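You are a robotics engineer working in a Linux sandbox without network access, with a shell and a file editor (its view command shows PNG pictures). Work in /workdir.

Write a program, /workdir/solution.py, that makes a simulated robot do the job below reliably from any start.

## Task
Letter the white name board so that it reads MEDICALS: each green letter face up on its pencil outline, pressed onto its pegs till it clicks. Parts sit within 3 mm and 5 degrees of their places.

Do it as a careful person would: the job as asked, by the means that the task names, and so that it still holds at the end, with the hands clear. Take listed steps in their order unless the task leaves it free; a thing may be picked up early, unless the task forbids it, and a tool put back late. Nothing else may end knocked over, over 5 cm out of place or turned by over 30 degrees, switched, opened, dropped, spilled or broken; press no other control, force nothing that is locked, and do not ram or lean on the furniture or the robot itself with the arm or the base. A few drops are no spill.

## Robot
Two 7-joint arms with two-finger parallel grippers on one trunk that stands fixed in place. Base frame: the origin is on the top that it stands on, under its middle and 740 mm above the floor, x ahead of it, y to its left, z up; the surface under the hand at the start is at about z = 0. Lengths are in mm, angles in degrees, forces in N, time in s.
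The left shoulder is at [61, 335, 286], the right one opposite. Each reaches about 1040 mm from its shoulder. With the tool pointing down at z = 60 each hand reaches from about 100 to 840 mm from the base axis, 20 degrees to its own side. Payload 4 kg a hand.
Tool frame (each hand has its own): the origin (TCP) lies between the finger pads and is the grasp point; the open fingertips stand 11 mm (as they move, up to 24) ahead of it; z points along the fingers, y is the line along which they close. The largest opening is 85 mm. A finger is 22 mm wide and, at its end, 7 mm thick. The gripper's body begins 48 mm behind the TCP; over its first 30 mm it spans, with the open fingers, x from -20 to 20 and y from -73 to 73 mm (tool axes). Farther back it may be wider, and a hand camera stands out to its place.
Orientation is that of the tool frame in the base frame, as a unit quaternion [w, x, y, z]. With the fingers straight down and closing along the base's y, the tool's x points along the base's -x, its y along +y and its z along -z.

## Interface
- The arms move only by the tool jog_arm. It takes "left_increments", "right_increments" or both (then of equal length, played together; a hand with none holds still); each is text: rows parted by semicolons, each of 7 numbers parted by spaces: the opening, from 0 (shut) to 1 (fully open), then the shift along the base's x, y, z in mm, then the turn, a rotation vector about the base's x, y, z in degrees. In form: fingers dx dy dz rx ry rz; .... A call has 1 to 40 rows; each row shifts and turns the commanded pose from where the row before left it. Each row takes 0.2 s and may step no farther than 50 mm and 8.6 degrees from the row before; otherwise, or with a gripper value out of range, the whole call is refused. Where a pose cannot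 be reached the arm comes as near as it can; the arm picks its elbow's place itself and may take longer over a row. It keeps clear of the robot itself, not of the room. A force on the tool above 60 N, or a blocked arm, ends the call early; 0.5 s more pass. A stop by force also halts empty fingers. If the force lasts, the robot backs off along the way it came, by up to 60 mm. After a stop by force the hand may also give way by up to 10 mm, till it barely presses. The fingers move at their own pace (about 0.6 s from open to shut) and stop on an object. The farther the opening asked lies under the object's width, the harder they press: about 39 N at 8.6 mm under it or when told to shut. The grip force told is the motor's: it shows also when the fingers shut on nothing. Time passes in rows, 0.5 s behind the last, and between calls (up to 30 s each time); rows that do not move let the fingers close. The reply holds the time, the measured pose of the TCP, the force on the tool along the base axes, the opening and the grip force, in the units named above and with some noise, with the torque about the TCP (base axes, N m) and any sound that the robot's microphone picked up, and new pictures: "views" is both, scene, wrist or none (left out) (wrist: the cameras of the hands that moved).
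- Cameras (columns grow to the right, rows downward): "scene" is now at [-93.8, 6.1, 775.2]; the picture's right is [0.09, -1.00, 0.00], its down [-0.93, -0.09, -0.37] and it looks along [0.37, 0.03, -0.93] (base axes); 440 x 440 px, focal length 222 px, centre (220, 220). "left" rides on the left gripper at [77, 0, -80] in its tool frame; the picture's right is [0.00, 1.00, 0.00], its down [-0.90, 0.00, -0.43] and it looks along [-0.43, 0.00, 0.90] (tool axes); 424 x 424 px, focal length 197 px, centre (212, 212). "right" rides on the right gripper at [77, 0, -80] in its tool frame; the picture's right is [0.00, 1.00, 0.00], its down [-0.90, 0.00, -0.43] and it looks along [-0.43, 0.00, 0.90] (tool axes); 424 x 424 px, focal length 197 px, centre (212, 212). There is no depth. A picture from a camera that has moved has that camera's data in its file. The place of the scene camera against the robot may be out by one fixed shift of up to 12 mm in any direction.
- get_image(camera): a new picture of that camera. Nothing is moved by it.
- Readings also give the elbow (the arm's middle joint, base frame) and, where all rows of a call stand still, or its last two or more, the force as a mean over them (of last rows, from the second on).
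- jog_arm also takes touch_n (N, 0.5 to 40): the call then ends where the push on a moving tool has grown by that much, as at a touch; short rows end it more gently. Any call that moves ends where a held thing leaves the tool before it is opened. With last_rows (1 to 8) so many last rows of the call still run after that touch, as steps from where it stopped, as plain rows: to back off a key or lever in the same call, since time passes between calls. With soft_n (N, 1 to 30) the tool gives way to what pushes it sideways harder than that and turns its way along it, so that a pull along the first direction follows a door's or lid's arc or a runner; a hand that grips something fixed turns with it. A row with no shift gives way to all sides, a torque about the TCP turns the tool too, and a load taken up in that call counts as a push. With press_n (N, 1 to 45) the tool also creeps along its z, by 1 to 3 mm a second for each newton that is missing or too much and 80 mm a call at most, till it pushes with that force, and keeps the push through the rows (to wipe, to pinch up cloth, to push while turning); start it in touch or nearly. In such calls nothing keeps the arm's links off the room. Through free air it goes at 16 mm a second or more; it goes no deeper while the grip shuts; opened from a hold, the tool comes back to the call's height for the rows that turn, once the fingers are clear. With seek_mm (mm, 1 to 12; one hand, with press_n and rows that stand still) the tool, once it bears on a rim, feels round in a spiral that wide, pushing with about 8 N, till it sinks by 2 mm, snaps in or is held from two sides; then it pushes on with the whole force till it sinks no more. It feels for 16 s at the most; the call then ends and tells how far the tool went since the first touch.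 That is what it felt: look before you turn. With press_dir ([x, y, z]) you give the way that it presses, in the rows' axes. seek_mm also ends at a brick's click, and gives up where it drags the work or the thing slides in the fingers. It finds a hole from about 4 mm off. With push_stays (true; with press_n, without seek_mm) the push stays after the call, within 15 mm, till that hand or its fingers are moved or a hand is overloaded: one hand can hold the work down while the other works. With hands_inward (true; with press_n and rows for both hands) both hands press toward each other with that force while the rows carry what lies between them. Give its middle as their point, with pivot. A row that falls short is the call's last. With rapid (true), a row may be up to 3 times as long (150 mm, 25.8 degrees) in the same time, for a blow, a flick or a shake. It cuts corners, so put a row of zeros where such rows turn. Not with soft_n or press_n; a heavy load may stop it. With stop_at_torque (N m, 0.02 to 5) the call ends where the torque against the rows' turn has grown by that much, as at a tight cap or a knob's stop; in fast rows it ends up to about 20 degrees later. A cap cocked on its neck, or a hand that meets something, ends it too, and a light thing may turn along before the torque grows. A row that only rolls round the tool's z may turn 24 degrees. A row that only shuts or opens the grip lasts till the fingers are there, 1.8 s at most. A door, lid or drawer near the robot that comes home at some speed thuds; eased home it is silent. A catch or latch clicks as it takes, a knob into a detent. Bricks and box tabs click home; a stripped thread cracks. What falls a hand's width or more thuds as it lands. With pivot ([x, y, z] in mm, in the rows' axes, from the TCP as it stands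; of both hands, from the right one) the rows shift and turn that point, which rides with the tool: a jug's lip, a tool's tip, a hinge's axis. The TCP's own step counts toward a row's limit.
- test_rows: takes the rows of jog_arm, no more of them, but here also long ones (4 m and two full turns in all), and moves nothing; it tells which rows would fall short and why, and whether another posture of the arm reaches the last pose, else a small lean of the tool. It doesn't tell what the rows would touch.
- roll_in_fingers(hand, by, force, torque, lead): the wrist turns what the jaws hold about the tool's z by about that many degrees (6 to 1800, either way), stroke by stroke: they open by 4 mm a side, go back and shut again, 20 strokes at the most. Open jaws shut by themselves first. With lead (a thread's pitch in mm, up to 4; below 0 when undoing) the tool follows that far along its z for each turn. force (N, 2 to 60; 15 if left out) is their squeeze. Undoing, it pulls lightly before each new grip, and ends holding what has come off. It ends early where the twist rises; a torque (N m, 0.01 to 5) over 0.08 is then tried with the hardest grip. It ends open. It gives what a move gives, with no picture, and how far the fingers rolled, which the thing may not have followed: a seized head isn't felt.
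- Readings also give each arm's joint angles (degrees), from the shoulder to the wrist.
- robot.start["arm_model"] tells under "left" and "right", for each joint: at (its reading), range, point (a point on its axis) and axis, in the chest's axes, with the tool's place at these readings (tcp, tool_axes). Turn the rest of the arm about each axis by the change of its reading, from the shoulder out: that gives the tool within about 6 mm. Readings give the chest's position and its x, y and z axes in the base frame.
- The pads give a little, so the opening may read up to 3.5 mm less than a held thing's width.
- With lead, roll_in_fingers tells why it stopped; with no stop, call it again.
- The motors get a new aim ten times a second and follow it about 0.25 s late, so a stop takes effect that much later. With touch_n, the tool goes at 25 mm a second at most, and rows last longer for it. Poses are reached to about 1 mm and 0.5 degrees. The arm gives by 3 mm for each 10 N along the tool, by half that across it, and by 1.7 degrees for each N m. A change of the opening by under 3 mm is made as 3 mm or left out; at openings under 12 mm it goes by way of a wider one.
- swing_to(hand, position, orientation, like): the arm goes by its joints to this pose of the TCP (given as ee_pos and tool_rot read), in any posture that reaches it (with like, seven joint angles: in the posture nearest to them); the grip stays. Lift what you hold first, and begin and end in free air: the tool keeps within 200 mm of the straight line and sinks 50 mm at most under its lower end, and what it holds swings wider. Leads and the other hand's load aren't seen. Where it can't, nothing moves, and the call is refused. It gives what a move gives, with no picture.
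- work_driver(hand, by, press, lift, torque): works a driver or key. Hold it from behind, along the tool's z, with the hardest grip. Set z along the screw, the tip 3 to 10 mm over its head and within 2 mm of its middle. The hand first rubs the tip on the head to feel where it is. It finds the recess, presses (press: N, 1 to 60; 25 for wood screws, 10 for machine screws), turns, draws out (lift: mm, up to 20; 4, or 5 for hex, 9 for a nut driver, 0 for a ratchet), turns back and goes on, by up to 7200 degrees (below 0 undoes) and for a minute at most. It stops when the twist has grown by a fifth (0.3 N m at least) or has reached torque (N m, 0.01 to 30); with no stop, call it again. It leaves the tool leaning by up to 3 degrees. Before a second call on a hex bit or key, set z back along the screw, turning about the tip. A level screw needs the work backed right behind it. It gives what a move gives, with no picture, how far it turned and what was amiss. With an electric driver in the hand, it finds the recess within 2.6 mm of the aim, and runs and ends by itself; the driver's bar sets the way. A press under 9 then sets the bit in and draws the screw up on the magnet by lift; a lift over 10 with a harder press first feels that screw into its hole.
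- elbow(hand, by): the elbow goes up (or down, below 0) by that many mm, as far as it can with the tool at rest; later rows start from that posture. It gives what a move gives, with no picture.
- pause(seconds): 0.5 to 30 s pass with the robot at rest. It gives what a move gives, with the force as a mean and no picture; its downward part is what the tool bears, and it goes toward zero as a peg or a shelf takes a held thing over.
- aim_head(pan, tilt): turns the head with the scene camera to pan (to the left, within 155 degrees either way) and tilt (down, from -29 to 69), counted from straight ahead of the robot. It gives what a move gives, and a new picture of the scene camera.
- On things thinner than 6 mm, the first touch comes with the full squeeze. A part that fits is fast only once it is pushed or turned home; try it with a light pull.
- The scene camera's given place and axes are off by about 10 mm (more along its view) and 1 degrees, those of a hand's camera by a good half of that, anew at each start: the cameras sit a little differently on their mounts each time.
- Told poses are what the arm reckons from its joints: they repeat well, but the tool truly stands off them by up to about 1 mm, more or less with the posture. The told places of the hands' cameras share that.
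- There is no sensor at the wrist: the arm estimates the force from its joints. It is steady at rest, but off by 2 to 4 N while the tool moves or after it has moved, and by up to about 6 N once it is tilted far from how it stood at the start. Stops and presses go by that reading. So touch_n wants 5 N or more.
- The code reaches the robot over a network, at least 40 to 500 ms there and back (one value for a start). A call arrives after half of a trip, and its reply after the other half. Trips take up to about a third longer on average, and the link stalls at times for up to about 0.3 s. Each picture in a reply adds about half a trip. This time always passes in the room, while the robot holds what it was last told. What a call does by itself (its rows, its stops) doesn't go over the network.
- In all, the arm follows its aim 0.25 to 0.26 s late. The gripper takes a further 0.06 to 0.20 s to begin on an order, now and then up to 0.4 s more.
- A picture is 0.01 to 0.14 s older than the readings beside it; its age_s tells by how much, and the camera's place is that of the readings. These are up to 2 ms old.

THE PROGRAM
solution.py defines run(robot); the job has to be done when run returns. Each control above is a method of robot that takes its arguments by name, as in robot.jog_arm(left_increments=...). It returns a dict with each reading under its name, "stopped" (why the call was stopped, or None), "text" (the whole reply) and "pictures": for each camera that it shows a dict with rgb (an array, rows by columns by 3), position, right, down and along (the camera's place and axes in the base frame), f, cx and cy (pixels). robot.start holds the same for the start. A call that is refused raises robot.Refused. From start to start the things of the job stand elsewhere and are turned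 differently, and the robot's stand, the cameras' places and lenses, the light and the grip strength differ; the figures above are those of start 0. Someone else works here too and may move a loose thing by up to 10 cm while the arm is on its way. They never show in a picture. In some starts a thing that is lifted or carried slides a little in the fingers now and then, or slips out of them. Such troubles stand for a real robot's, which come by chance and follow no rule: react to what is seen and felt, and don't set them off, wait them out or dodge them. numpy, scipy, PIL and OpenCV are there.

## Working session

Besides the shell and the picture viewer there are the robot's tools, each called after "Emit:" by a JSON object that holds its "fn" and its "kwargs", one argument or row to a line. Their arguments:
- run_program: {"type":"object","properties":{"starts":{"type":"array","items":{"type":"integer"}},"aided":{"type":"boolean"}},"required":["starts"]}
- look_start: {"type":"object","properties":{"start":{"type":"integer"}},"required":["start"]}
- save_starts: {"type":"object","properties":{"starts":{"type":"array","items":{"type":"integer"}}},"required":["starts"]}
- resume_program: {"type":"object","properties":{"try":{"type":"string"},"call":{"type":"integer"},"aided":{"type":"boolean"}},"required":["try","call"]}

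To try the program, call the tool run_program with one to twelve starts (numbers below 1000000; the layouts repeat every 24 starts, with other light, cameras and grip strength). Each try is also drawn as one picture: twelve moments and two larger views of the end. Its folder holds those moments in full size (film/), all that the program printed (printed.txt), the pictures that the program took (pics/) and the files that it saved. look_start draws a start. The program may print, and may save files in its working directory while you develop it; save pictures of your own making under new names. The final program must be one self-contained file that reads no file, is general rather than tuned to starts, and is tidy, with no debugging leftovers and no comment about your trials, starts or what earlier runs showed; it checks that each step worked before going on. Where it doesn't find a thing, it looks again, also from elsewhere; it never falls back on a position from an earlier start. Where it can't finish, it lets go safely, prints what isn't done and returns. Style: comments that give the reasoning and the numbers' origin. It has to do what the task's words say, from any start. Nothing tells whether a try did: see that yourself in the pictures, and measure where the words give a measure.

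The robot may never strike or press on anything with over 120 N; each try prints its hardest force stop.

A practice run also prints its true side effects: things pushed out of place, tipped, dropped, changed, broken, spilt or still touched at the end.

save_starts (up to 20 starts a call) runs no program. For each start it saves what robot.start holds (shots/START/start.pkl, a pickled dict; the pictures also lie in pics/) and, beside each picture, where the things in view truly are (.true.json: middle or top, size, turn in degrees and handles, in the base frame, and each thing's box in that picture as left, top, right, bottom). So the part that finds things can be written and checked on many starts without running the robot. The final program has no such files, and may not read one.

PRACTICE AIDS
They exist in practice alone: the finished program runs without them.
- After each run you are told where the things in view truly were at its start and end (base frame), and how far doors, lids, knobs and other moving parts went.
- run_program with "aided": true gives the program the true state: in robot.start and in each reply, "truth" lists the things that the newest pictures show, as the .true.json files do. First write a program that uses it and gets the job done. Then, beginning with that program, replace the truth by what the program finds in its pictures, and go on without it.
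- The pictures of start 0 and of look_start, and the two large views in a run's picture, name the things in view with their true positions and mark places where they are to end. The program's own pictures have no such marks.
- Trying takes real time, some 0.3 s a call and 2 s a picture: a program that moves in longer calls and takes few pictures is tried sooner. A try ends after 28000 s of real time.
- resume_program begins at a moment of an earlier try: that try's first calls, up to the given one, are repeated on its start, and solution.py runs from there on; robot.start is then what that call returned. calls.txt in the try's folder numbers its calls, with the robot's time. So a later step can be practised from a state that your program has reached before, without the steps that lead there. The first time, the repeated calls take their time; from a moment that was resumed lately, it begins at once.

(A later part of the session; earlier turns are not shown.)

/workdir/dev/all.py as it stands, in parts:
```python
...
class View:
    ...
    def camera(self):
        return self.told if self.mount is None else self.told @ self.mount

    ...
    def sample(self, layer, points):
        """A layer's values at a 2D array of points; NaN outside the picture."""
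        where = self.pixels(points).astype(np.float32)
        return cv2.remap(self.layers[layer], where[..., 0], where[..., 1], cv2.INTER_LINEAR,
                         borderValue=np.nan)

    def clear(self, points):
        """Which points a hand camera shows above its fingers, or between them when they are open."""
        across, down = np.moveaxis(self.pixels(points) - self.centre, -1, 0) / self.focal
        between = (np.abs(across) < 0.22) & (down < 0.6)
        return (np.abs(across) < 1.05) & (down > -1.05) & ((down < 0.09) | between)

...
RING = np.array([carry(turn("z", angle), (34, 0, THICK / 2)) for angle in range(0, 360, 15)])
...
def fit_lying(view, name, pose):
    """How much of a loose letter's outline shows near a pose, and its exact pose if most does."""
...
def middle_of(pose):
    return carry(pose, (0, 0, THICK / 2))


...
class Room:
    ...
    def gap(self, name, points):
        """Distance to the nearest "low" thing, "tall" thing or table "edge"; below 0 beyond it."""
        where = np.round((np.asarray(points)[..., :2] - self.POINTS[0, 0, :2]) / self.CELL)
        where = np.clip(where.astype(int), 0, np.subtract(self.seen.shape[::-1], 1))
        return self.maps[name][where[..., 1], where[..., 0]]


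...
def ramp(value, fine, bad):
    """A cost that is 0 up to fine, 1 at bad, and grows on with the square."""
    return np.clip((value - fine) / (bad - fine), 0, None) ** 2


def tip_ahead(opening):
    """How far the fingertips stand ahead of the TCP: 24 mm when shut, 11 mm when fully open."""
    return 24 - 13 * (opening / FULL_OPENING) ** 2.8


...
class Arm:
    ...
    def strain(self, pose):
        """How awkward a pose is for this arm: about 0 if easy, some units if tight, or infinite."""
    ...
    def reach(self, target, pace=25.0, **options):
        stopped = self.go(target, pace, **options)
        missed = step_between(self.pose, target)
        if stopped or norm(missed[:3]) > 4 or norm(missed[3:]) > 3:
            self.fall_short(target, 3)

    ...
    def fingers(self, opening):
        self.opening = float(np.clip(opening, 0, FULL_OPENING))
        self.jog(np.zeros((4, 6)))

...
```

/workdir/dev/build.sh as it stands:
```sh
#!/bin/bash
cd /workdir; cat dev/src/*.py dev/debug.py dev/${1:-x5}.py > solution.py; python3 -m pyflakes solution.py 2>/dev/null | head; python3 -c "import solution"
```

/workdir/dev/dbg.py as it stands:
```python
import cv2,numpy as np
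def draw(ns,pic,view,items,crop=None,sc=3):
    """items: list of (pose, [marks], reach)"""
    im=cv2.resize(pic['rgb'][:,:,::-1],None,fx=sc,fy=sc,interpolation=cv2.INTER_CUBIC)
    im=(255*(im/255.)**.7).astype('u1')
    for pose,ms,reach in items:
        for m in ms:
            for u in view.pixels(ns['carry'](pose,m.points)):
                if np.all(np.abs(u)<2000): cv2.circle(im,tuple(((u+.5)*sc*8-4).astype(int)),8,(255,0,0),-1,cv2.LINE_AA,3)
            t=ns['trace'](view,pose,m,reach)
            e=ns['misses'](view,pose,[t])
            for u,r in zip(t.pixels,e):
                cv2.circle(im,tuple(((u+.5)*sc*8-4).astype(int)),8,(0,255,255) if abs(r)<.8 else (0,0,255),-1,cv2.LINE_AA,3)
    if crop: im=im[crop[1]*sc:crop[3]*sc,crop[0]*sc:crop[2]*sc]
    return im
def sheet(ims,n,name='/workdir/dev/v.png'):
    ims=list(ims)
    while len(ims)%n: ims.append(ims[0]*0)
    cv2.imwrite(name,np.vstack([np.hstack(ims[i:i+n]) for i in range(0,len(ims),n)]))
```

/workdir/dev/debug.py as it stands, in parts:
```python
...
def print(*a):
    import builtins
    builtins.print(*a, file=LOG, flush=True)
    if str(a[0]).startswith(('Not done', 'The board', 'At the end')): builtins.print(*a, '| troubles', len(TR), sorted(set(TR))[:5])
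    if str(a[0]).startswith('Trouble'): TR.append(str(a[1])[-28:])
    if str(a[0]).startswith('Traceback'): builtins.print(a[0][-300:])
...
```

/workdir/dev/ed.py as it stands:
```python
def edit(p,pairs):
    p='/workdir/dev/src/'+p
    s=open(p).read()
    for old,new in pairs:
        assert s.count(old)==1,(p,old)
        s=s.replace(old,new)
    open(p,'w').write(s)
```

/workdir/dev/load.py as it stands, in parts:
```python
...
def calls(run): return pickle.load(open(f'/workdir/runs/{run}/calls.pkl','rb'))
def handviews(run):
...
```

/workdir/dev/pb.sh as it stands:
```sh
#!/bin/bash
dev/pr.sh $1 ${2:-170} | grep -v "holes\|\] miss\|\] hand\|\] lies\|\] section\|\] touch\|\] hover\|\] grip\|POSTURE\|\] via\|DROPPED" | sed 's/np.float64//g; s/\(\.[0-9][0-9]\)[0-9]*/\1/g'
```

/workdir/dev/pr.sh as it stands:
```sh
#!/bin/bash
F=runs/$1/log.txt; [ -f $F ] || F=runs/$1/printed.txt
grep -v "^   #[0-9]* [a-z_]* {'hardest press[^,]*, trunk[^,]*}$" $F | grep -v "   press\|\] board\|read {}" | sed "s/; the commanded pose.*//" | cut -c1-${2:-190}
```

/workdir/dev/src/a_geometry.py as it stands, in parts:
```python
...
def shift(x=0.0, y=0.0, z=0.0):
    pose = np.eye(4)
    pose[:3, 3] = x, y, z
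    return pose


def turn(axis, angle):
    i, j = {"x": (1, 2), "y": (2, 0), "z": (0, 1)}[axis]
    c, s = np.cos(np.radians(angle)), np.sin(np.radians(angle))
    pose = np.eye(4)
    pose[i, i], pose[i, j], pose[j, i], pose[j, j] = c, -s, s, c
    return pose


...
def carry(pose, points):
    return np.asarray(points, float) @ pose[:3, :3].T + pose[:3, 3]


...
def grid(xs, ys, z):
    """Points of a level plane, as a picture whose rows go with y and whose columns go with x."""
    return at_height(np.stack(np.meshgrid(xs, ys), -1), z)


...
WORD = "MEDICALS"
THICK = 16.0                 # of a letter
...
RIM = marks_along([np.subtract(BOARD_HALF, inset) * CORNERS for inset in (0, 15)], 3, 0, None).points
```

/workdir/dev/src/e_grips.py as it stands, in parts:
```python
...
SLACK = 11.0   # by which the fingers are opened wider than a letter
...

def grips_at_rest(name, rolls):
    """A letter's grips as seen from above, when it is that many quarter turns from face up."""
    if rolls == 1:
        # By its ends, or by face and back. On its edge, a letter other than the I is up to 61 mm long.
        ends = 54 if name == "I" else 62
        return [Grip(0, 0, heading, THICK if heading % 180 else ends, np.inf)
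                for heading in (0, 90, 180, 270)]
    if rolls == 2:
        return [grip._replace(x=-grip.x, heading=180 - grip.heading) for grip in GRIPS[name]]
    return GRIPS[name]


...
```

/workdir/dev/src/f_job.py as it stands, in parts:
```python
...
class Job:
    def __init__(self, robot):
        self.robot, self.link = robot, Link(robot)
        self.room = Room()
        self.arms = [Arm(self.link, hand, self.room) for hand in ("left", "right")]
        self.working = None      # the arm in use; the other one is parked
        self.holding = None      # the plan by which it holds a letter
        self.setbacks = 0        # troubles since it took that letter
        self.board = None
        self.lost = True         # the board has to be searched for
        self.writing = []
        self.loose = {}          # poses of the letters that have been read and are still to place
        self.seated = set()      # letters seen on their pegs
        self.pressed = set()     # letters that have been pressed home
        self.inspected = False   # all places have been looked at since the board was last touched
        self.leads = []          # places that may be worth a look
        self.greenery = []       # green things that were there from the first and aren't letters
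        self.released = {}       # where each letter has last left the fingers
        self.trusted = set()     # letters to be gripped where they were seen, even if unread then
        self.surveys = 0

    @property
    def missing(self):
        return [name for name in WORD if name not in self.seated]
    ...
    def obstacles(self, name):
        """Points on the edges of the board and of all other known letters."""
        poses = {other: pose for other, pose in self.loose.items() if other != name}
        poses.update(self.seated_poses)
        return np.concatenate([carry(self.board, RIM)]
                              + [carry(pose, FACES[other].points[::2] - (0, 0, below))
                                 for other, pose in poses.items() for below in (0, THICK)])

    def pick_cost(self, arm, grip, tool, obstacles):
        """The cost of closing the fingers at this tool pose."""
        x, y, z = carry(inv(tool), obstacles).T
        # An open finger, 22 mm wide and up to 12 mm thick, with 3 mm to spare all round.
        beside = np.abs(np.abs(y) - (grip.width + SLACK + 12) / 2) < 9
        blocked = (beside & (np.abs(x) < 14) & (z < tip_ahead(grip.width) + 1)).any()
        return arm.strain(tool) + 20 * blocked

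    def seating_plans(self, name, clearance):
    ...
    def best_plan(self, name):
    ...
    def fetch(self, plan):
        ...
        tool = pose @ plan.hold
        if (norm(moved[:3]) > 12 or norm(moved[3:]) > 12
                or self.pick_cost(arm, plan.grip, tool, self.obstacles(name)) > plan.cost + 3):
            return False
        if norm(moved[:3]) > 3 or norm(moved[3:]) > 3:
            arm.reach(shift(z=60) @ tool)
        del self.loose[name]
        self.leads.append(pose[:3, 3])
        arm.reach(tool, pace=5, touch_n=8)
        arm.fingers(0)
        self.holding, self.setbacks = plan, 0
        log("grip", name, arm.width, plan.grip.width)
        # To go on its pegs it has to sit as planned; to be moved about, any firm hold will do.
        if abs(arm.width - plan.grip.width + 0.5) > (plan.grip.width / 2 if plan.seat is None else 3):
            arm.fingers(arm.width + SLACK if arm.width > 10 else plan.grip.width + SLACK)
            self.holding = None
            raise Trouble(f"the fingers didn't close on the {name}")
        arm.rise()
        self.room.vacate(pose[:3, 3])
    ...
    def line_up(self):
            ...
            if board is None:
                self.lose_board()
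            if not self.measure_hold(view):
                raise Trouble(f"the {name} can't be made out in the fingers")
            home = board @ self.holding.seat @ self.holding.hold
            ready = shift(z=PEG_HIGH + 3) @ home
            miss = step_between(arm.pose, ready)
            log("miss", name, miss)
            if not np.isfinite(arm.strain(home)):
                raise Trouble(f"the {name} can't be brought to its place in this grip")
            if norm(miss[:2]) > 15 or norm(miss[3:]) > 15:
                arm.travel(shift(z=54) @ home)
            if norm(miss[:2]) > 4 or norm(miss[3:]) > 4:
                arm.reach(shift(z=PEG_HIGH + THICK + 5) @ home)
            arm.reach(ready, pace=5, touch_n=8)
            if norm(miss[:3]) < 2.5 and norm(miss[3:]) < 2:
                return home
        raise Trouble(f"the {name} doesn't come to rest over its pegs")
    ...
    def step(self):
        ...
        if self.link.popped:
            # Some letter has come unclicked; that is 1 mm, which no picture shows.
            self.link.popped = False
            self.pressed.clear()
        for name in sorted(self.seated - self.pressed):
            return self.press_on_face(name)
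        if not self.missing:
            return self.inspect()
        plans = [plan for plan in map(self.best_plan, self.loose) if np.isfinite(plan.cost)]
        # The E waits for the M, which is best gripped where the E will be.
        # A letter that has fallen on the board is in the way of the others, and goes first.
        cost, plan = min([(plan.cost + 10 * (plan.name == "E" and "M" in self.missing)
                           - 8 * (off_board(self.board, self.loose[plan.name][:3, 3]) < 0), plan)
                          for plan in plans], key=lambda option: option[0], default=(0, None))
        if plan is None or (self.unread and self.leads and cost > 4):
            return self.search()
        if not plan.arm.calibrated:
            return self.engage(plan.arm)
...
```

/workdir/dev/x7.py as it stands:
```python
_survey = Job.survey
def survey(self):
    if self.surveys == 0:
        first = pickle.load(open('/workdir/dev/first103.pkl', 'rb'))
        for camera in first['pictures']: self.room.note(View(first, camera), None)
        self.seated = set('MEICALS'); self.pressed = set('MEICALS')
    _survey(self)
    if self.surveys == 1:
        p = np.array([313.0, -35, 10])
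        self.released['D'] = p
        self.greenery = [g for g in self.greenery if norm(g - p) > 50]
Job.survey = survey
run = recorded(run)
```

View /workdir/runs/025_start103/film.png

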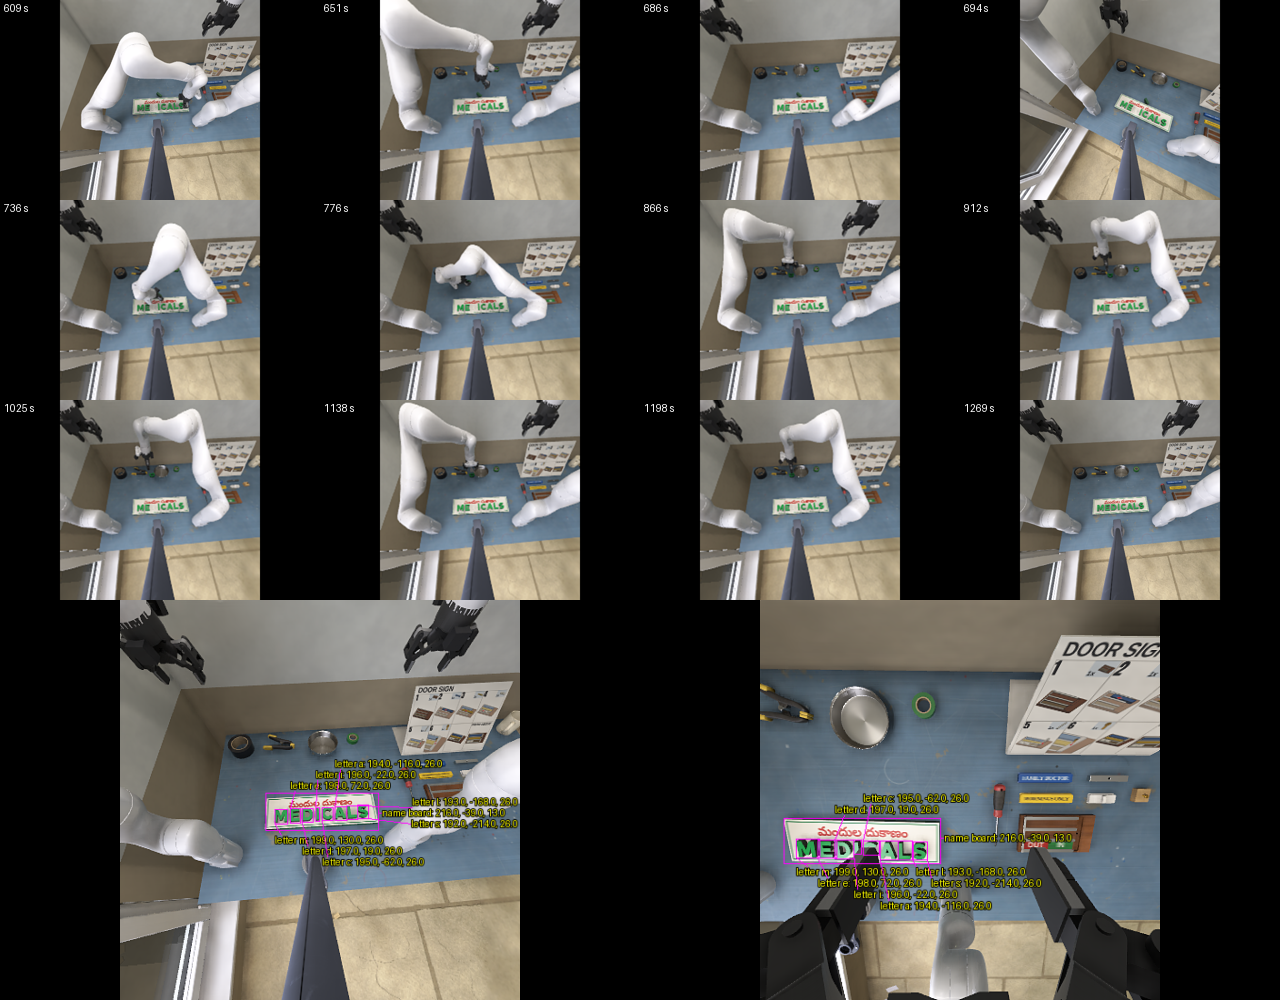

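```bash
cd /workdir; python3 - <<'E'
exec(open('/workdir/dev/ed.py').read())
edit('e_grips.py',[("""def grips_at_rest(name, rolls):
""","""def fingertips(grip):
    \"\"\"A point in each open finger, 10 mm from its end, in tool axes.\"\"\"
    return [(0, side * (grip.width + SLACK + 12) / 2, tip_ahead(grip.width) - 10) for side in (-1, 1)]


def grips_at_rest(name, rolls):
""")])
edit('f_job.py',[("""        self.surveys = 0

    @property
""","""        self.bumps = {name: [] for name in WORD}   # where fingers were stopped beside each letter
        self.surveys = 0

    @property
"""),
("""        \"\"\"Points on the edges of the board and of all other known letters.\"\"\"
""","""        \"\"\"Points on the edges of the board, of all other known letters and of things felt.\"\"\"
"""),
("""        return np.concatenate([carry(self.board, RIM)]
""","""        return np.concatenate([carry(self.board, RIM), *self.bumps[name]]
"""),
("""        x, y, z = carry(inv(tool), obstacles).T
        # An open finger, 22 mm wide and up to 12 mm thick, with 3 mm to spare all round.
        beside = np.abs(np.abs(y) - (grip.width + SLACK + 12) / 2) < 9
        blocked = (beside & (np.abs(x) < 14) & (z < tip_ahead(grip.width) + 1)).any()
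        return arm.strain(tool) + 20 * blocked
""","""        tips = fingertips(grip)
        x, y, z = carry(inv(tool), obstacles).T
        # An open finger, 22 mm wide and up to 12 mm thick, with 3 mm to spare all round.
        beside = np.abs(np.abs(y) - tips[1][1]) < 9
        blocked = (beside & (np.abs(x) < 14) & (z < tip_ahead(grip.width) + 1)).any()
        # Where a letter has come to lie on bare table, the map shows what else is close to it.
        gaps = self.room.gap("low", carry(tool, [*tips, np.mean(tips, 0)]))
        cramped = min(ramp(gaps.min(), 18, 12), 7) if gaps[2] > 0 else 0
        return arm.strain(tool) + 20 * blocked + cramped
"""),
("""        arm.reach(tool, pace=5, touch_n=8)
        arm.fingers(0)
""","""        # If a finger lands on something, that rules out all grips with fingers at these spots.
        self.bumps[name].append(carry(tool, fingertips(plan.grip)))
        arm.reach(tool, pace=5, touch_n=8)
        self.bumps[name].clear()
        arm.fingers(0)
"""),
("""        plans = [plan for plan in map(self.best_plan, self.loose) if np.isfinite(plan.cost)]
""","""        # A letter at which the fingers have been stopped eight times is hemmed in, and left alone.
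        plans = [self.best_plan(name) for name in self.loose if len(self.bumps[name]) < 8]
        plans = [plan for plan in plans if np.isfinite(plan.cost)]
""")])
E
dev/build.sh x7; sed -n 80,86p runs/025_start103/calls.txt; head -3 runs/025_start103/calls.txt; tail -3 runs/025_start103/calls.txt
```

```text
80 189.4 s get_image
81 196.1 s swing_to
82 196.2 s get_image
83 203.7 s swing_to
84 207.4 s swing_to
85 209.0 s jog_arm
86 209.2 s get_image
1 7.6 s swing_to
2 15.7 s swing_to
3 16.8 s aim_head
557 1265.5 s swing_to
558 1265.7 s get_image
559 1269.0 s swing_to
```

```bash
cd /workdir; sed -i 's/p = np.array(\[313.0, -35, 10\])/p = np.array([550.0, 28, 10])/' dev/x7.py; dev/build.sh x7
```

```text
(no output)
```

Emit:
{"fn": "resume_program", "kwargs": {
  "try": "025_start103",
  "call": 383
}}

```text
start 103: the program ran to its end; ended at 888 s after 42 calls; force stops 0; side effects: none; picture: runs/026_start103/film.png
truly, at the start (base frame, mm): name board middle [215.0, -39.0, 13.0], turned -91.0 degrees; letter m middle [403.0, 122.0, 8.0], turned 8.0 degrees; letter e middle [377.0, -175.0, 8.0], turned -155.0 degrees; letter d middle [463.0, -71.0, 8.0], turned -27.0 degrees; letter i middle [322.0, -334.0, 7.0], turned -74.0 degrees; letter c middle [439.0, -257.0, 8.0], turned 172.0 degrees; letter a middle [378.0, -85.0, 8.0], turned -118.0 degrees; letter l middle [346.0, 270.0, 8.0], turned 46.0 degrees; letter s middle [352.0, 3.0, 8.0], turned -26.0 degrees; cross screwdriver middle [298.0, -455.0, 15.0], turned -180.0 degrees; steel parts dish middle [590.0, -70.0, 21.0], turned 90.0 degrees; name slat middle [418.0, -590.0, 6.0], turned -90.0 degrees; hours slat middle [356.0, -600.0, 6.0], turned -90.0 degrees;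 leaflet middle [582.0, -680.0, 133.0], turned -90.0 degrees; spring clamp middle [620.0, 131.0, 12.0], turned -110.0 degrees; door sign board middle [243.0, -640.0, 12.0], turned -90.0 degrees
truly, at the end (base frame, mm): name board middle [216.0, -39.0, 13.0], turned -91.0 degrees; letter m middle [199.0, 130.0, 26.0], turned -91.0 degrees; letter e middle [198.0, 72.0, 26.0], turned -91.0 degrees; letter d middle [197.0, 19.0, 26.0], turned -91.0 degrees; letter i middle [196.0, -22.0, 26.0], turned -91.0 degrees; letter c middle [195.0, -63.0, 26.0], turned -91.0 degrees; letter a middle [194.0, -116.0, 26.0], turned -92.0 degrees; letter l middle [193.0, -168.0, 26.0], turned -91.0 degrees; letter s middle [192.0, -214.0, 26.0], turned -91.0 degrees
The board reads MEDICALS. | troubles 0 []
```

```bash
cd /workdir; dev/pb.sh 026_start103 200 | grep -v "press \|\] board"; for s in 106 127 133 101 147; do echo == $s; dev/pb.sh 023_start$s 200 | grep -v "press \|\] board\|snap\|BOARD" | grep -B4 -A6 "Trouble"; done
```

```text
[5 t812] leads [[597.0, -235.0], [496.0, 136.0], [192.0, -656.0], [182.0, 202.0]]
[7 t816] BOARD [ 4.11  3.56 10.8   0.3   0.46 -1.03]
[9 t820] BOARD [-1.01 -4.19 11.44 -0.47  0.61 -0.  ]
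[11 t828] BOARD [ 5.72  2.67 11.39  0.45 -0.18 -0.01]
[11 t828] calibrated left [ 2.44 -7.04  7.45  0.43 -0.53  0.36] [216.53 -41.13  18.    -0.    -0.   -91.58] 0.27
[15 t835] read {'D': ([498.4, 130.1, 0.0], 0)}
[15 t835] PLAN D left 0.48 Grip(x=-7, y=0, heading=0, width=54, pressing=0) True tilt 0
[18 t844] read {'D': ([496.6, 130.6, 0.0], 0)}
   #32 jog_arm {'heard': 'snap'}
The board reads MEDICALS.
== 106
[75 t169] PLAN I left 0.0 Grip(x=0, y=0, heading=0, width=54, pressing=0) True tilt 0
[79 t178] read {'I': ([649.5, 150.2, 0.0], 0)}
[97 t210] PLAN M left 1.47 Grip(x=0, y=0, heading=90, width=52, pressing=0) True tilt 0
[100 t214] read {'M': ([597.7, 264.3, 0.0], 0)}
Trouble: the M can't be brought to its place in this grip
[108 t234] spot [625. 400.   0.] -180.0
[114 t247] down [-0.2  -0.26  0.43 -0.17 -0.01  0.07]
[116 t250] PLAN M left 1.5 Grip(x=0, y=0, heading=270, width=52, pressing=0) True tilt 0
[119 t262] read {'M': ([625.6, 399.1, 0.0], 0)}
[143 t308] read {'E': ([521.0, 183.6, 0.0], 0)}
[143 t308] PLAN E left 0.01 Grip(x=-2, y=0, heading=180, width=54, pressing=0) True tilt 0
== 127
[16 t43] read {'C': ([439.8, -257.3, 0.0], 0)}
[33 t71] PLAN D right 0.46 Grip(x=-7, y=0, heading=180, width=54, pressing=0) True tilt 0
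[36 t78] read {'A': ([378.1, -85.1, 0.0], 0), 'D': ([462.6, -70.8, 0.0], 0)}
   #39 jog_arm {'stopped': 'stopped in row 6 (right hand): the held thing left the tool
Trouble: the D slipped out of the fingers
[44 t98] read {'S': ([352.7, 3.2, 0.0], 0)}
[44 t98] PLAN A right 0.89 Grip(x=-9, y=0, heading=180, width=54, pressing=0) True tilt 0
[47 t103] read {'D': ([405.1, -60.0, 8.0], 19), 'A': ([377.2, -86.1, 0.0], 0), 'S': ([352.0, 3.3, 0.0], 0)}
[54 t123] calibrated left [ 2.64  2.5  -3.53  0.87  0.56 -0.84] [216.12 -37.57  18.    -0.    -0.   -91.15] 0.33
[54 t123] read {'E': ([377.7, -173.8, 0.0], 0), 'D': ([407.4, -57.2, 4.5], 19), 'A': ([378.0, -84.5, 0.0], 0), 'S': ([352.6, 4.9, 0.0], 0)}
[54 t123] read {'S': ([352.7, 4.5, 0.0], 0)}
--
[80 t174] PLAN A left 0.43 Grip(x=-9, y=0, heading=0, width=54, pressing=0) True tilt 0
[83 t178] read {'E': ([377.4, -174.0, 0.0], 0), 'A': ([377.8, -84.6, 0.0], 0)}
[101 t208] PLAN S left 1.13 Grip(x=0, y=0, heading=180, width=54, pressing=0) True tilt 0
[104 t213] read {'S': ([352.1, 4.6, 0.0], 0)}
Trouble: the left hand didn't get where it was sent
[105 t217] PLAN I right 3.16 Grip(x=0, y=0, heading=0, width=54, pressing=inf) False tilt 60
[110 t226] read {'I': ([319.2, -326.7, 6.2], 90)}
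[113 t234] spot [ 500. -175.    0.] -19.99
[121 t252] down [ 0.5   0.31  0.11  0.05 -0.06  0.02]
[123 t256] PLAN I right 0.0 Grip(x=0, y=0, heading=0, width=54, pressing=0) True tilt 0
[127 t266] read {'I': ([499.6, -174.4, 0.0], 0)}
[148 t301] read {'M': ([403.7, 122.4, 0.0], 0)}
[148 t301] PLAN M right 0.82 Grip(x=0, y=0, heading=90, width=52, pressing=0) True tilt 0
[151 t306] read {'M': ([403.3, 122.3, 0.0], 0)}
   #154 jog_arm {'stopped': 'stopped in row 6 (right hand): the held thing left the tool
Trouble: the M slipped out of the fingers
[158 t321] read {'M': ([403.5, 124.6, 0.0], 0), 'L': ([346.4, 270.0, 0.0], 0)}
[158 t321] PLAN M right 1.54 Grip(x=0, y=0, heading=90, width=52, pressing=0) True tilt 0
[161 t326] read {'M': ([403.3, 124.8, 0.0], 0)}
[180 t360] PLAN E right 0.14 Grip(x=-2, y=0, heading=180, width=54, pressing=0) True tilt 0
[183 t367] read {'E': ([377.1, -175.0, 0.0], 0)}
[201 t397] PLAN L left 1.62 Grip(x=-9, y=0, heading=0, width=54, pressing=0) True tilt 0
== 133
[83 t202] read {'I': ([524.0, -75.3, 0.0], 0)}
[100 t232] PLAN A right 1.43 Grip(x=-9, y=0, heading=0, width=54, pressing=0) True tilt 0
[103 t241] read {'A': ([350.2, 123.7, 0.0], 0)}
   #106 jog_arm {'stopped': 'stopped in row 5 (right hand): the held thing left the tool
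Trouble: the A slipped out of the fingers
[111 t262] read {'A': ([350.9, 123.0, 0.0], 0), 'D': ([472.0, 181.7, 0.0], 0), 'L': ([390.0, 228.2, 0.0], 0)}
[111 t262] PLAN D right 0.79 Grip(x=-7, y=0, heading=0, width=54, pressing=0) True tilt 0
[114 t266] read {'D': ([472.0, 181.5, 0.0], 0)}
[131 t297] PLAN A left 1.43 Grip(x=-9, y=0, heading=180, width=54, pressing=0) True tilt 0
[135 t307] read {'A': ([352.5, 123.6, 0.0], 0), 'L': ([391.4, 229.0, 0.0], 0)}
[152 t338] PLAN L left 1.77 Grip(x=-9, y=0, heading=180, width=54, pressing=0) True tilt -10
== 101
[124 t300] PLAN L left 0.23 Grip(x=-9, y=0, heading=0, width=54, pressing=0) True tilt 0
[127 t309] read {'L': ([510.9, 271.2, 0.0], 0)}
[145 t348] PLAN D left 1.19 Grip(x=-7, y=0, heading=0, width=54, pressing=0) True tilt -10
[148 t355] read {'D': ([353.9, 377.4, 0.0], 0)}
Trouble: the fingers didn't close on the D
[155 t371] read {'S': ([371.6, 509.3, 0.0], 0)}
[157 t376] read {'E': ([554.3, -83.7, 0.0], 0)}
[157 t376] PLAN E left 2.16 Grip(x=-2, y=0, heading=0, width=54, pressing=0) True tilt -10
[160 t383] read {'E': ([553.9, -83.6, 0.0], 0)}
[183 t436] PLAN S left 5.61 Grip(x=(0.18), y=(-8.23), heading=105, width=(37.72), pressing=inf) False tilt -10
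[187 t451] read {'S': ([373.2, 509.6, 0.0], 0)}
== 147
   #94 jog_arm {'the right tool went since the first touch': [0.8, 0.2, 0.0]}
[94 t246] seek E [ 1.23 -0.04  0.48  0.72 -0.03  0.76] 7.6 t: 246.5
[102 t258] PLAN L right 3.0 Grip(x=-9, y=0, heading=180, width=54, pressing=0) True tilt 0
[105 t265] read {'L': ([259.2, 309.8, 0.0], 0)}
Trouble: the fingers didn't close on the L
[114 t288] read {'L': ([209.2, 312.5, 0.0], 0)}
[118 t297] read {'C': ([435.9, -326.3, 0.0], 0), 'I': ([580.0, -180.1, 6.2], 90)}
[118 t297] PLAN C right 0.0 Grip(x=2.5, y=0, heading=180, width=54, pressing=0) True tilt 0
[121 t304] read {'C': ([436.7, -326.7, 0.0], 0)}
[138 t339] PLAN I left 1.6 Grip(x=0, y=0, heading=0, width=54, pressing=inf) False tilt 60
[142 t351] read {'I': ([567.8, -189.1, 6.2], 90)}
```

```bash
cd /workdir; dev/pr.sh 023_start106 200 | grep -A14 "\[97 t210"; dev/pr.sh 023_start127 260 | grep -A8 "\[101 t208";  dev/pr.sh 023_start147 260 | grep -B10 -A8 "seek E"; python3 - <<'E'
import pickle
c=pickle.load(open('/workdir/runs/023_start127/calls.pkl','rb'))
for k in (104,105):
    print(c[k][0], str(c[k][1])[:200]); print(c[k][2]['text'][:900])
E
```

```text
[97 t210] lies I 1.0 [-0.01 -0.06 -0.1  -0.01  0.   -0.35]
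[97 t210] PLAN M left 1.47 Grip(x=0, y=0, heading=90, width=52, pressing=0) True tilt 0
[100 t214] holes E -0.0
[100 t214] holes M -0.01
[100 t214] read {'M': ([597.7, 264.3, 0.0], 0)}
[100 t214] hover M [-0.33 -0.28  0.    0.    0.    0.02]
[102 t220] grip M 51.8 52
[105 t229] hand M 0.95 0.97 1.00 [-1.1   0.46  0.   -0.   -0.   -0.  ]
[105 t229] hand M 0.95 0.97 1.00 [-0.96  0.47  0.09 -0.03 -0.16 -0.08]
[105 t229] miss M [ -0.31  -0.46 -44.18   0.33   0.21  -0.08]
[107 t232] hand M 0.85 0.96 1.00 [-0.28 -0.08  0.    0.   -0.    0.  ]
[107 t232] hand M 0.86 0.96 1.00 [-0.3  -0.02 -0.04  0.36 -0.01 -0.01]
[107 t232] miss M [ 0.23 -0.15  0.2  -0.41  0.25 -0.04]
Trouble: the M can't be brought to its place in this grip
[108 t234] spot [625. 400.   0.] -180.0
[111 t240] hand M 0.95 0.89 1.00 [ 0.   -0.21 -0.    0.    0.   -0.  ]
[101 t208] lies A 0.96 [ 0.07 -0.02  0.01  0.   -0.   -0.03]
[101 t208] PLAN S left 1.13 Grip(x=0, y=0, heading=180, width=54, pressing=0) True tilt 0
[104 t213] holes M -0.01
[104 t213] read {'S': ([352.1, 4.6, 0.0], 0)}
[104 t213] hover S [-0.12  0.37  0.    0.    0.    0.29]
Trouble: the left hand didn't get where it was sent
[105 t217] PLAN I right 3.16 Grip(x=0, y=0, heading=0, width=54, pressing=inf) False tilt 60
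[110 t226] section -2.18
[110 t226] holes I 0.03
[110 t226] read {'I': ([319.2, -326.7, 6.2], 90)}
[84 t209] hover E [-0.33  1.71  0.    0.    0.    0.36]
[86 t216] grip E 54.1 54
[89 t221] hand E 0.53 0.93 0.81 [-0.34  0.   -0.    0.   -0.    0.  ]
[89 t221] hand E 1.00 0.98 0.81 [-0.38  1.73 -0.11 -0.13 -0.3   0.65]
[89 t221] miss E [  1.78   1.61 -43.56  -0.52  -0.03  -0.82]
[91 t224] hand E 0.50 0.68 0.93 [-0. -0.  0.  0. -0.  0.]
[91 t224] hand E 0.90 0.98 0.93 [-1.05 -0.98  0.14  0.32  0.1  -0.08]
[91 t224] miss E [-0.33 -0.56  0.72  0.43 -0.24 -0.19]
[93 t229] touch E [ 0.33 -0.44  4.78 -0.11  0.26  0.11] -0.1
   #94 jog_arm {'the right tool went since the first touch': [0.8, 0.2, 0.0]}
[94 t246] seek E [ 1.23 -0.04  0.48  0.72 -0.03  0.76] 7.6 t: 246.5
   #97 jog_arm {'heard': 'snap'}
[102 t258] lies E 0.99 [ 0.09 -0.2  -0.39  0.02 -0.    0.09]
[102 t258] PLAN L right 3.0 Grip(x=-9, y=0, heading=180, width=54, pressing=0) True tilt 0
[105 t265] read {'L': ([259.2, 309.8, 0.0], 0)}
[105 t265] hover L [-2.02 -0.13  0.    0.    0.    1.04]
[107 t272] grip L 0.0 54
Trouble: the fingers didn't close on the L
[109 t276] via right 0.44 0.0 0.3 [0. 0. 0. 0. 0. 0. 0.]
get_image {'camera': 'left'}
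taken
jog_arm {'left_increments': '0.765 -0.008 0.025 -4.800 0.000 0.000 0.020;0.765 -0.008 0.025 -4.800 0.000 0.000 0.020;0.765 -0.008 0.025 -4.800 0.000 0.000 0.020;0.765 -0.008 0.025 -4.800 0.000 0.000 0.020;0.7
t: 217.2
left_ee_pos: [352.4, 3.9, 33.4]
left_tool_rot: [-0.001, 0.975, -0.224, 0.0]
left_contact_force: [-0.6, -0.5, -0.3]
left_moment: [-0.01, 0.04, 0.11]
left_grip_width: 64.8
left_finger_force: 0.0
left_joint angles: [48.0, 39.9, 0.0, 107.8, 0.1, 32.3, -22.2]
left_elbow: [245.0, 132.9, 607.9]
right_ee_pos: [419.9, -329.9, 470.1]
right_tool_rot: [0.0, 0.995, 0.003, 0.104]
right_contact_force: [-0.7, 0.5, -0.8]
right_moment: [0.07, 0.04, -0.15]
right_grip_width: 65.2
right_finger_force: 0.1
right_joint angles: [7.1, -1.8, 7.1, 79.6, 0.2, 90.3, 0.3]
right_elbow: [48.8, -337.0, 705.8]
left joints allow a turn about the tool's z of: [260.0, -210.0]
chest position: [-0.0, 0.1, 286.0]
chest axes: [[1.0, 0.0, 0.0], [0.0, 1.0, 0.0], [0.0, 0.0, 1.0]]
head pan, tilt: [-9.8, 68.8]
stopped in row 15 (left hand): the force on the tool changed by as much as was asked; the commanded pose now lies on
```

```bash
cd /workdir; python3 - <<'E'
exec(open('/workdir/dev/ed.py').read())
edit('f_job.py',[("""            if not np.isfinite(arm.strain(home)):
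""","""            if norm(miss[3:]) > 4 and not np.isfinite(arm.strain(home)):
""")])
E
cat dev/load.py; cat dev/t39.py | head -40; ls runs | tr '\n' ' '
```

```text
import glob,pickle,time,sys,json
sys.path.insert(0,'/workdir/dev')
_src=''.join(open(f).read() for f in sorted(glob.glob('/workdir/dev/src/*.py')))
open('/workdir/dev/all.py','w').write(_src)
exec(compile(_src,'/workdir/dev/all.py','exec'))
from dbg import *
np.set_printoptions(precision=2,suppress=True,linewidth=170)
def shot(s):
    p=pickle.load(open(f'/workdir/shots/{s}/start.pkl','rb')); T={}
    for c in ('scene','left','right'):
        d=json.load(open(f'/workdir/shots/{s}/pics/000_{c}.true.json'))
        for t in (d['things'] if isinstance(d,dict) else d): T[t['name']]=t
    return p,T
import re,os
def log(*a): pass
def runlog(run):
    f=f'/workdir/runs/{run}/log.txt'
    return open(f if os.path.exists(f) else f'/workdir/runs/{run}/printed.txt').read()
def mounts(run):
    return {h:nudge(np.array(v.split(),float)) for h,v in re.findall(r'calibrated (\w+) \[([^\]]*)\]',runlog(run))}
def calls(run): return pickle.load(open(f'/workdir/runs/{run}/calls.pkl','rb'))
def handviews(run):
    M=mounts(run); T={}
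    for i,(n,kw,r) in enumerate(calls(run)):
        if not isinstance(r,dict): continue
        now={t['name']:t for t in r.get('truth') or []}; T={**T,**now}
        if n=='get_image' and kw['camera'] in M:
            p=r['pictures'][kw['camera']]
            yield i,p,V(p,M[kw['camera']]),T,now

_View=View
def V(pic,mount=None,cam='left'): return _View({'pictures':{cam:pic}},cam,mount)
# all hand views of all runs: read letters vs truth
exec(open('dev/load.py').read())
import collections
st=collections.Counter(); errs=[]
runs=[r for r in sorted(os.listdir('runs')) if os.path.exists(f'runs/{r}/calls.pkl') and r>=sys.argv[1]][int(sys.argv[2])::2]
for run in runs:
    for i,p,v,T,now in handviews(run):
        if 'name board' not in T: continue
        b=T['name board']; board=shift(*b['centre'][:2],18)@turn('z',b['yaw'])
        L={k[7:].upper():t for k,t in T.items() if k.startswith('letter')}
        seated={n:board@place_of(n) for n,t in L.items() if norm(np.subtract(t['centre'],carry(board@place_of(n),(0,0,8))))<4}
        if any(t['centre'][2]>28 and 'letter '+n.lower() in now for n,t in L.items()): continue
        if C_open(run,i,v) if 0 else False: continue
        got=read_letters(v,board,seated,{})
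        for n,pose in got.items():
            if n not in L: st['unknown']+=1; continue
            e=norm(carry(pose,(0,0,8))-L[n]['centre'])
            if e>8: st['wrong']+=1; print(run,i,n,carry(pose,(0,0,8)),L[n]['centre'],[m for m,t in L.items() if norm(carry(pose,(0,0,8))-t['centre'])<25],flush=True)
            else: st['ok']+=1; errs.append(e)
print(st,np.percentile(errs,[50,90,99]))
002_start1 004_start0 005_start11 005_start2 006_start0 007_start0 008_start0 008_start11 009_start0 010_start0 011_start25 011_start32 011_start33 012_start25 012_start26 012_start27 012_start28 012_start32 012_start33 013_start29 013_start30 013_start31 013_start34 013_start36 013_start37 013_start38 013_start39 013_start42 013_start50 013_start51 013_start52 018_start48 018_start49 018_start56 018_start57 018_start59 018_start64 018_start65 018_start67 018_start68 018_start69 018_start70 018_start71 020_start57 021_start57 022_start31 022_start37 022_start51 022_start72 022_start73 022_start74 022_start76 022_start77 023_start101 023_start103 023_start106 023_start109 023_start127 023_start133 023_start147 023_start99 024_start103 025_start103 026_start103 
```

```bash
cd /workdir; cat > dev/t45.py <<'E'
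exec(open('dev/load.py').read())
acc=[];
steps=np.arange(-32,32.01,0.25)
for run in [r for r in sorted(os.listdir('runs')) if r[:3] in('013','018','022')]:
    for i,p,v,T,now in handviews(run):
        if 'letter s' not in now: continue
        t=now['letter s']
        if abs(t['centre'][2]-8)>0.6: continue
        pose=shift(*t['centre'][:2],0)@turn('z',t['yaw'])
        if norm(v.camera[:3,3]-pose[:3,3])>215 or not v.clear(middle_of(pose)+RING).all(): continue
        sh,f=fit_lying(v,'S',pose)
        if f is None or sh<0.93: continue
        g=v.sample('green',carry(f,grid(steps,steps,THICK)))
        acc.append(g/np.percentile(g,85))
print(len(acc))
a=np.mean(acc,0); b=a[::-1,::-1]
im=np.hstack([np.clip(a,0,1),np.clip(b,0,1),np.clip(0.5+2*(a-b),0,1)])[::-1]
cv2.imwrite('dev/v.png',cv2.resize((im*255).astype(np.uint8),None,fx=1.6,fy=1.6))
print(np.abs(a-b).max())
E
python3 dev/t45.py
```

```text
33
nan/workdir/dev/t45.py:18: RuntimeWarning: invalid value encountered in cast
  cv2.imwrite('dev/v.png',cv2.resize((im*255).astype(np.uint8),None,fx=1.6,fy=1.6))
```

View /workdir/dev/v.png

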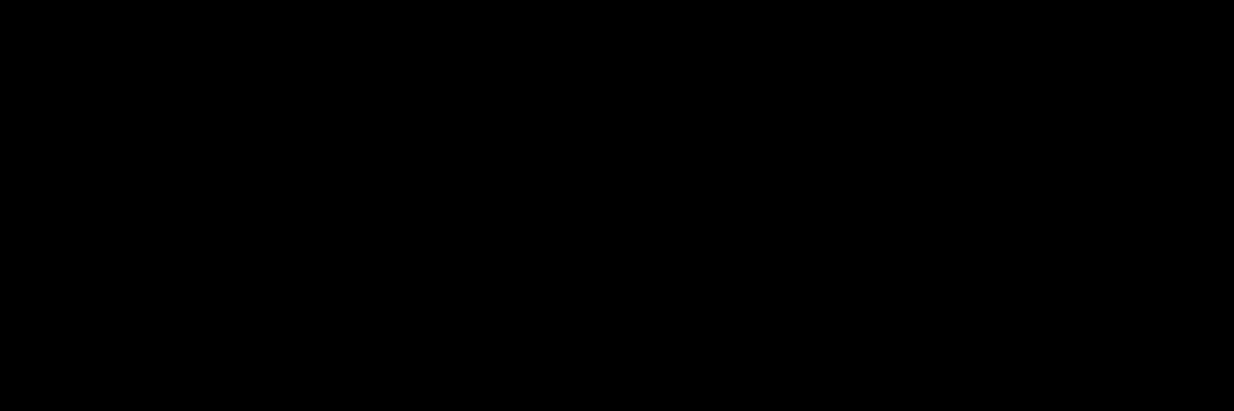

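```bash
cd /workdir; sed -i 's/np.percentile(g,85)/np.nanpercentile(g,85)/; s/np.mean(acc,0)/np.nanmean(acc,0)/' dev/t45.py; python3 dev/t45.py
```

```text
33
0.04828918
```

View /workdir/dev/v.png

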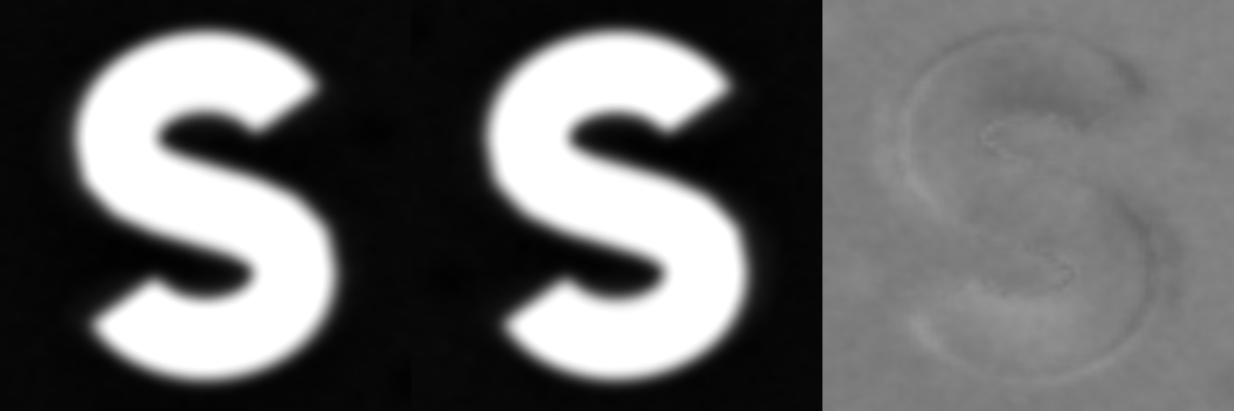

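```bash
cd /workdir; cat dev/x6.py; dev/build.sh x6
```

```text
class Dropper:
    def __init__(s, robot):
        s._r = robot; s.start = robot.start; s.Refused = robot.Refused; s.last = robot.start; s.left = 6
        s.rng = np.random.default_rng(int(abs(robot.start['left_ee_pos'][0]) * 10 + robot.start['pictures']['scene']['rgb'].sum()))
    def __getattr__(s, name):
        def call(**kw):
            h = kw.get('hand')
            if name == 'swing_to' and s.left and 8 < s.last[h + '_grip_width'] < 70 and s.last[h + '_finger_force'] > 8 and s.rng.random() < 0.4:
                f = min(1.0, s.rng.uniform(0.4, 1.15))
                q = np.array(s.last[h + '_joint angles']); q = q + f * (np.array(kw['like']) - q)
                P = Arm(Link(s), h, None).forward(q)
                try:
                    r = s._r.swing_to(hand=h, position=P[:3, 3].tolist(), like=q.tolist(), orientation=np.roll(Rotation.from_matrix(P[:3, :3]).as_quat(), 1).tolist())
                except s._r.Refused:
                    r = None
                if r is not None:
                    s.left -= 1
                    w = (r[h + '_grip_width'] + 8) / 85; d = s.rng.normal(size=2) * 5
                    s._r.jog_arm(**{h + '_increments': ';'.join(['%.3f %.2f %.2f 0 0 0 0' % (w, *d)] * 3)})
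                    r = dict(s._r.jog_arm(**{h + '_increments': ';'.join(['0 0 0 0 0 0 0'] * 4)}))
                    r['stopped'] = 'DROPPED: the held thing left the tool'
                    print('   DROP at', r[h + '_ee_pos'])
                    s.last = r
                    return r
            r = getattr(s._r, name)(**kw)
            if 'left_grip_width' in r: s.last = r
            return r
        return call
_run = recorded(run)
def run(robot): _run(Dropper(robot))
```

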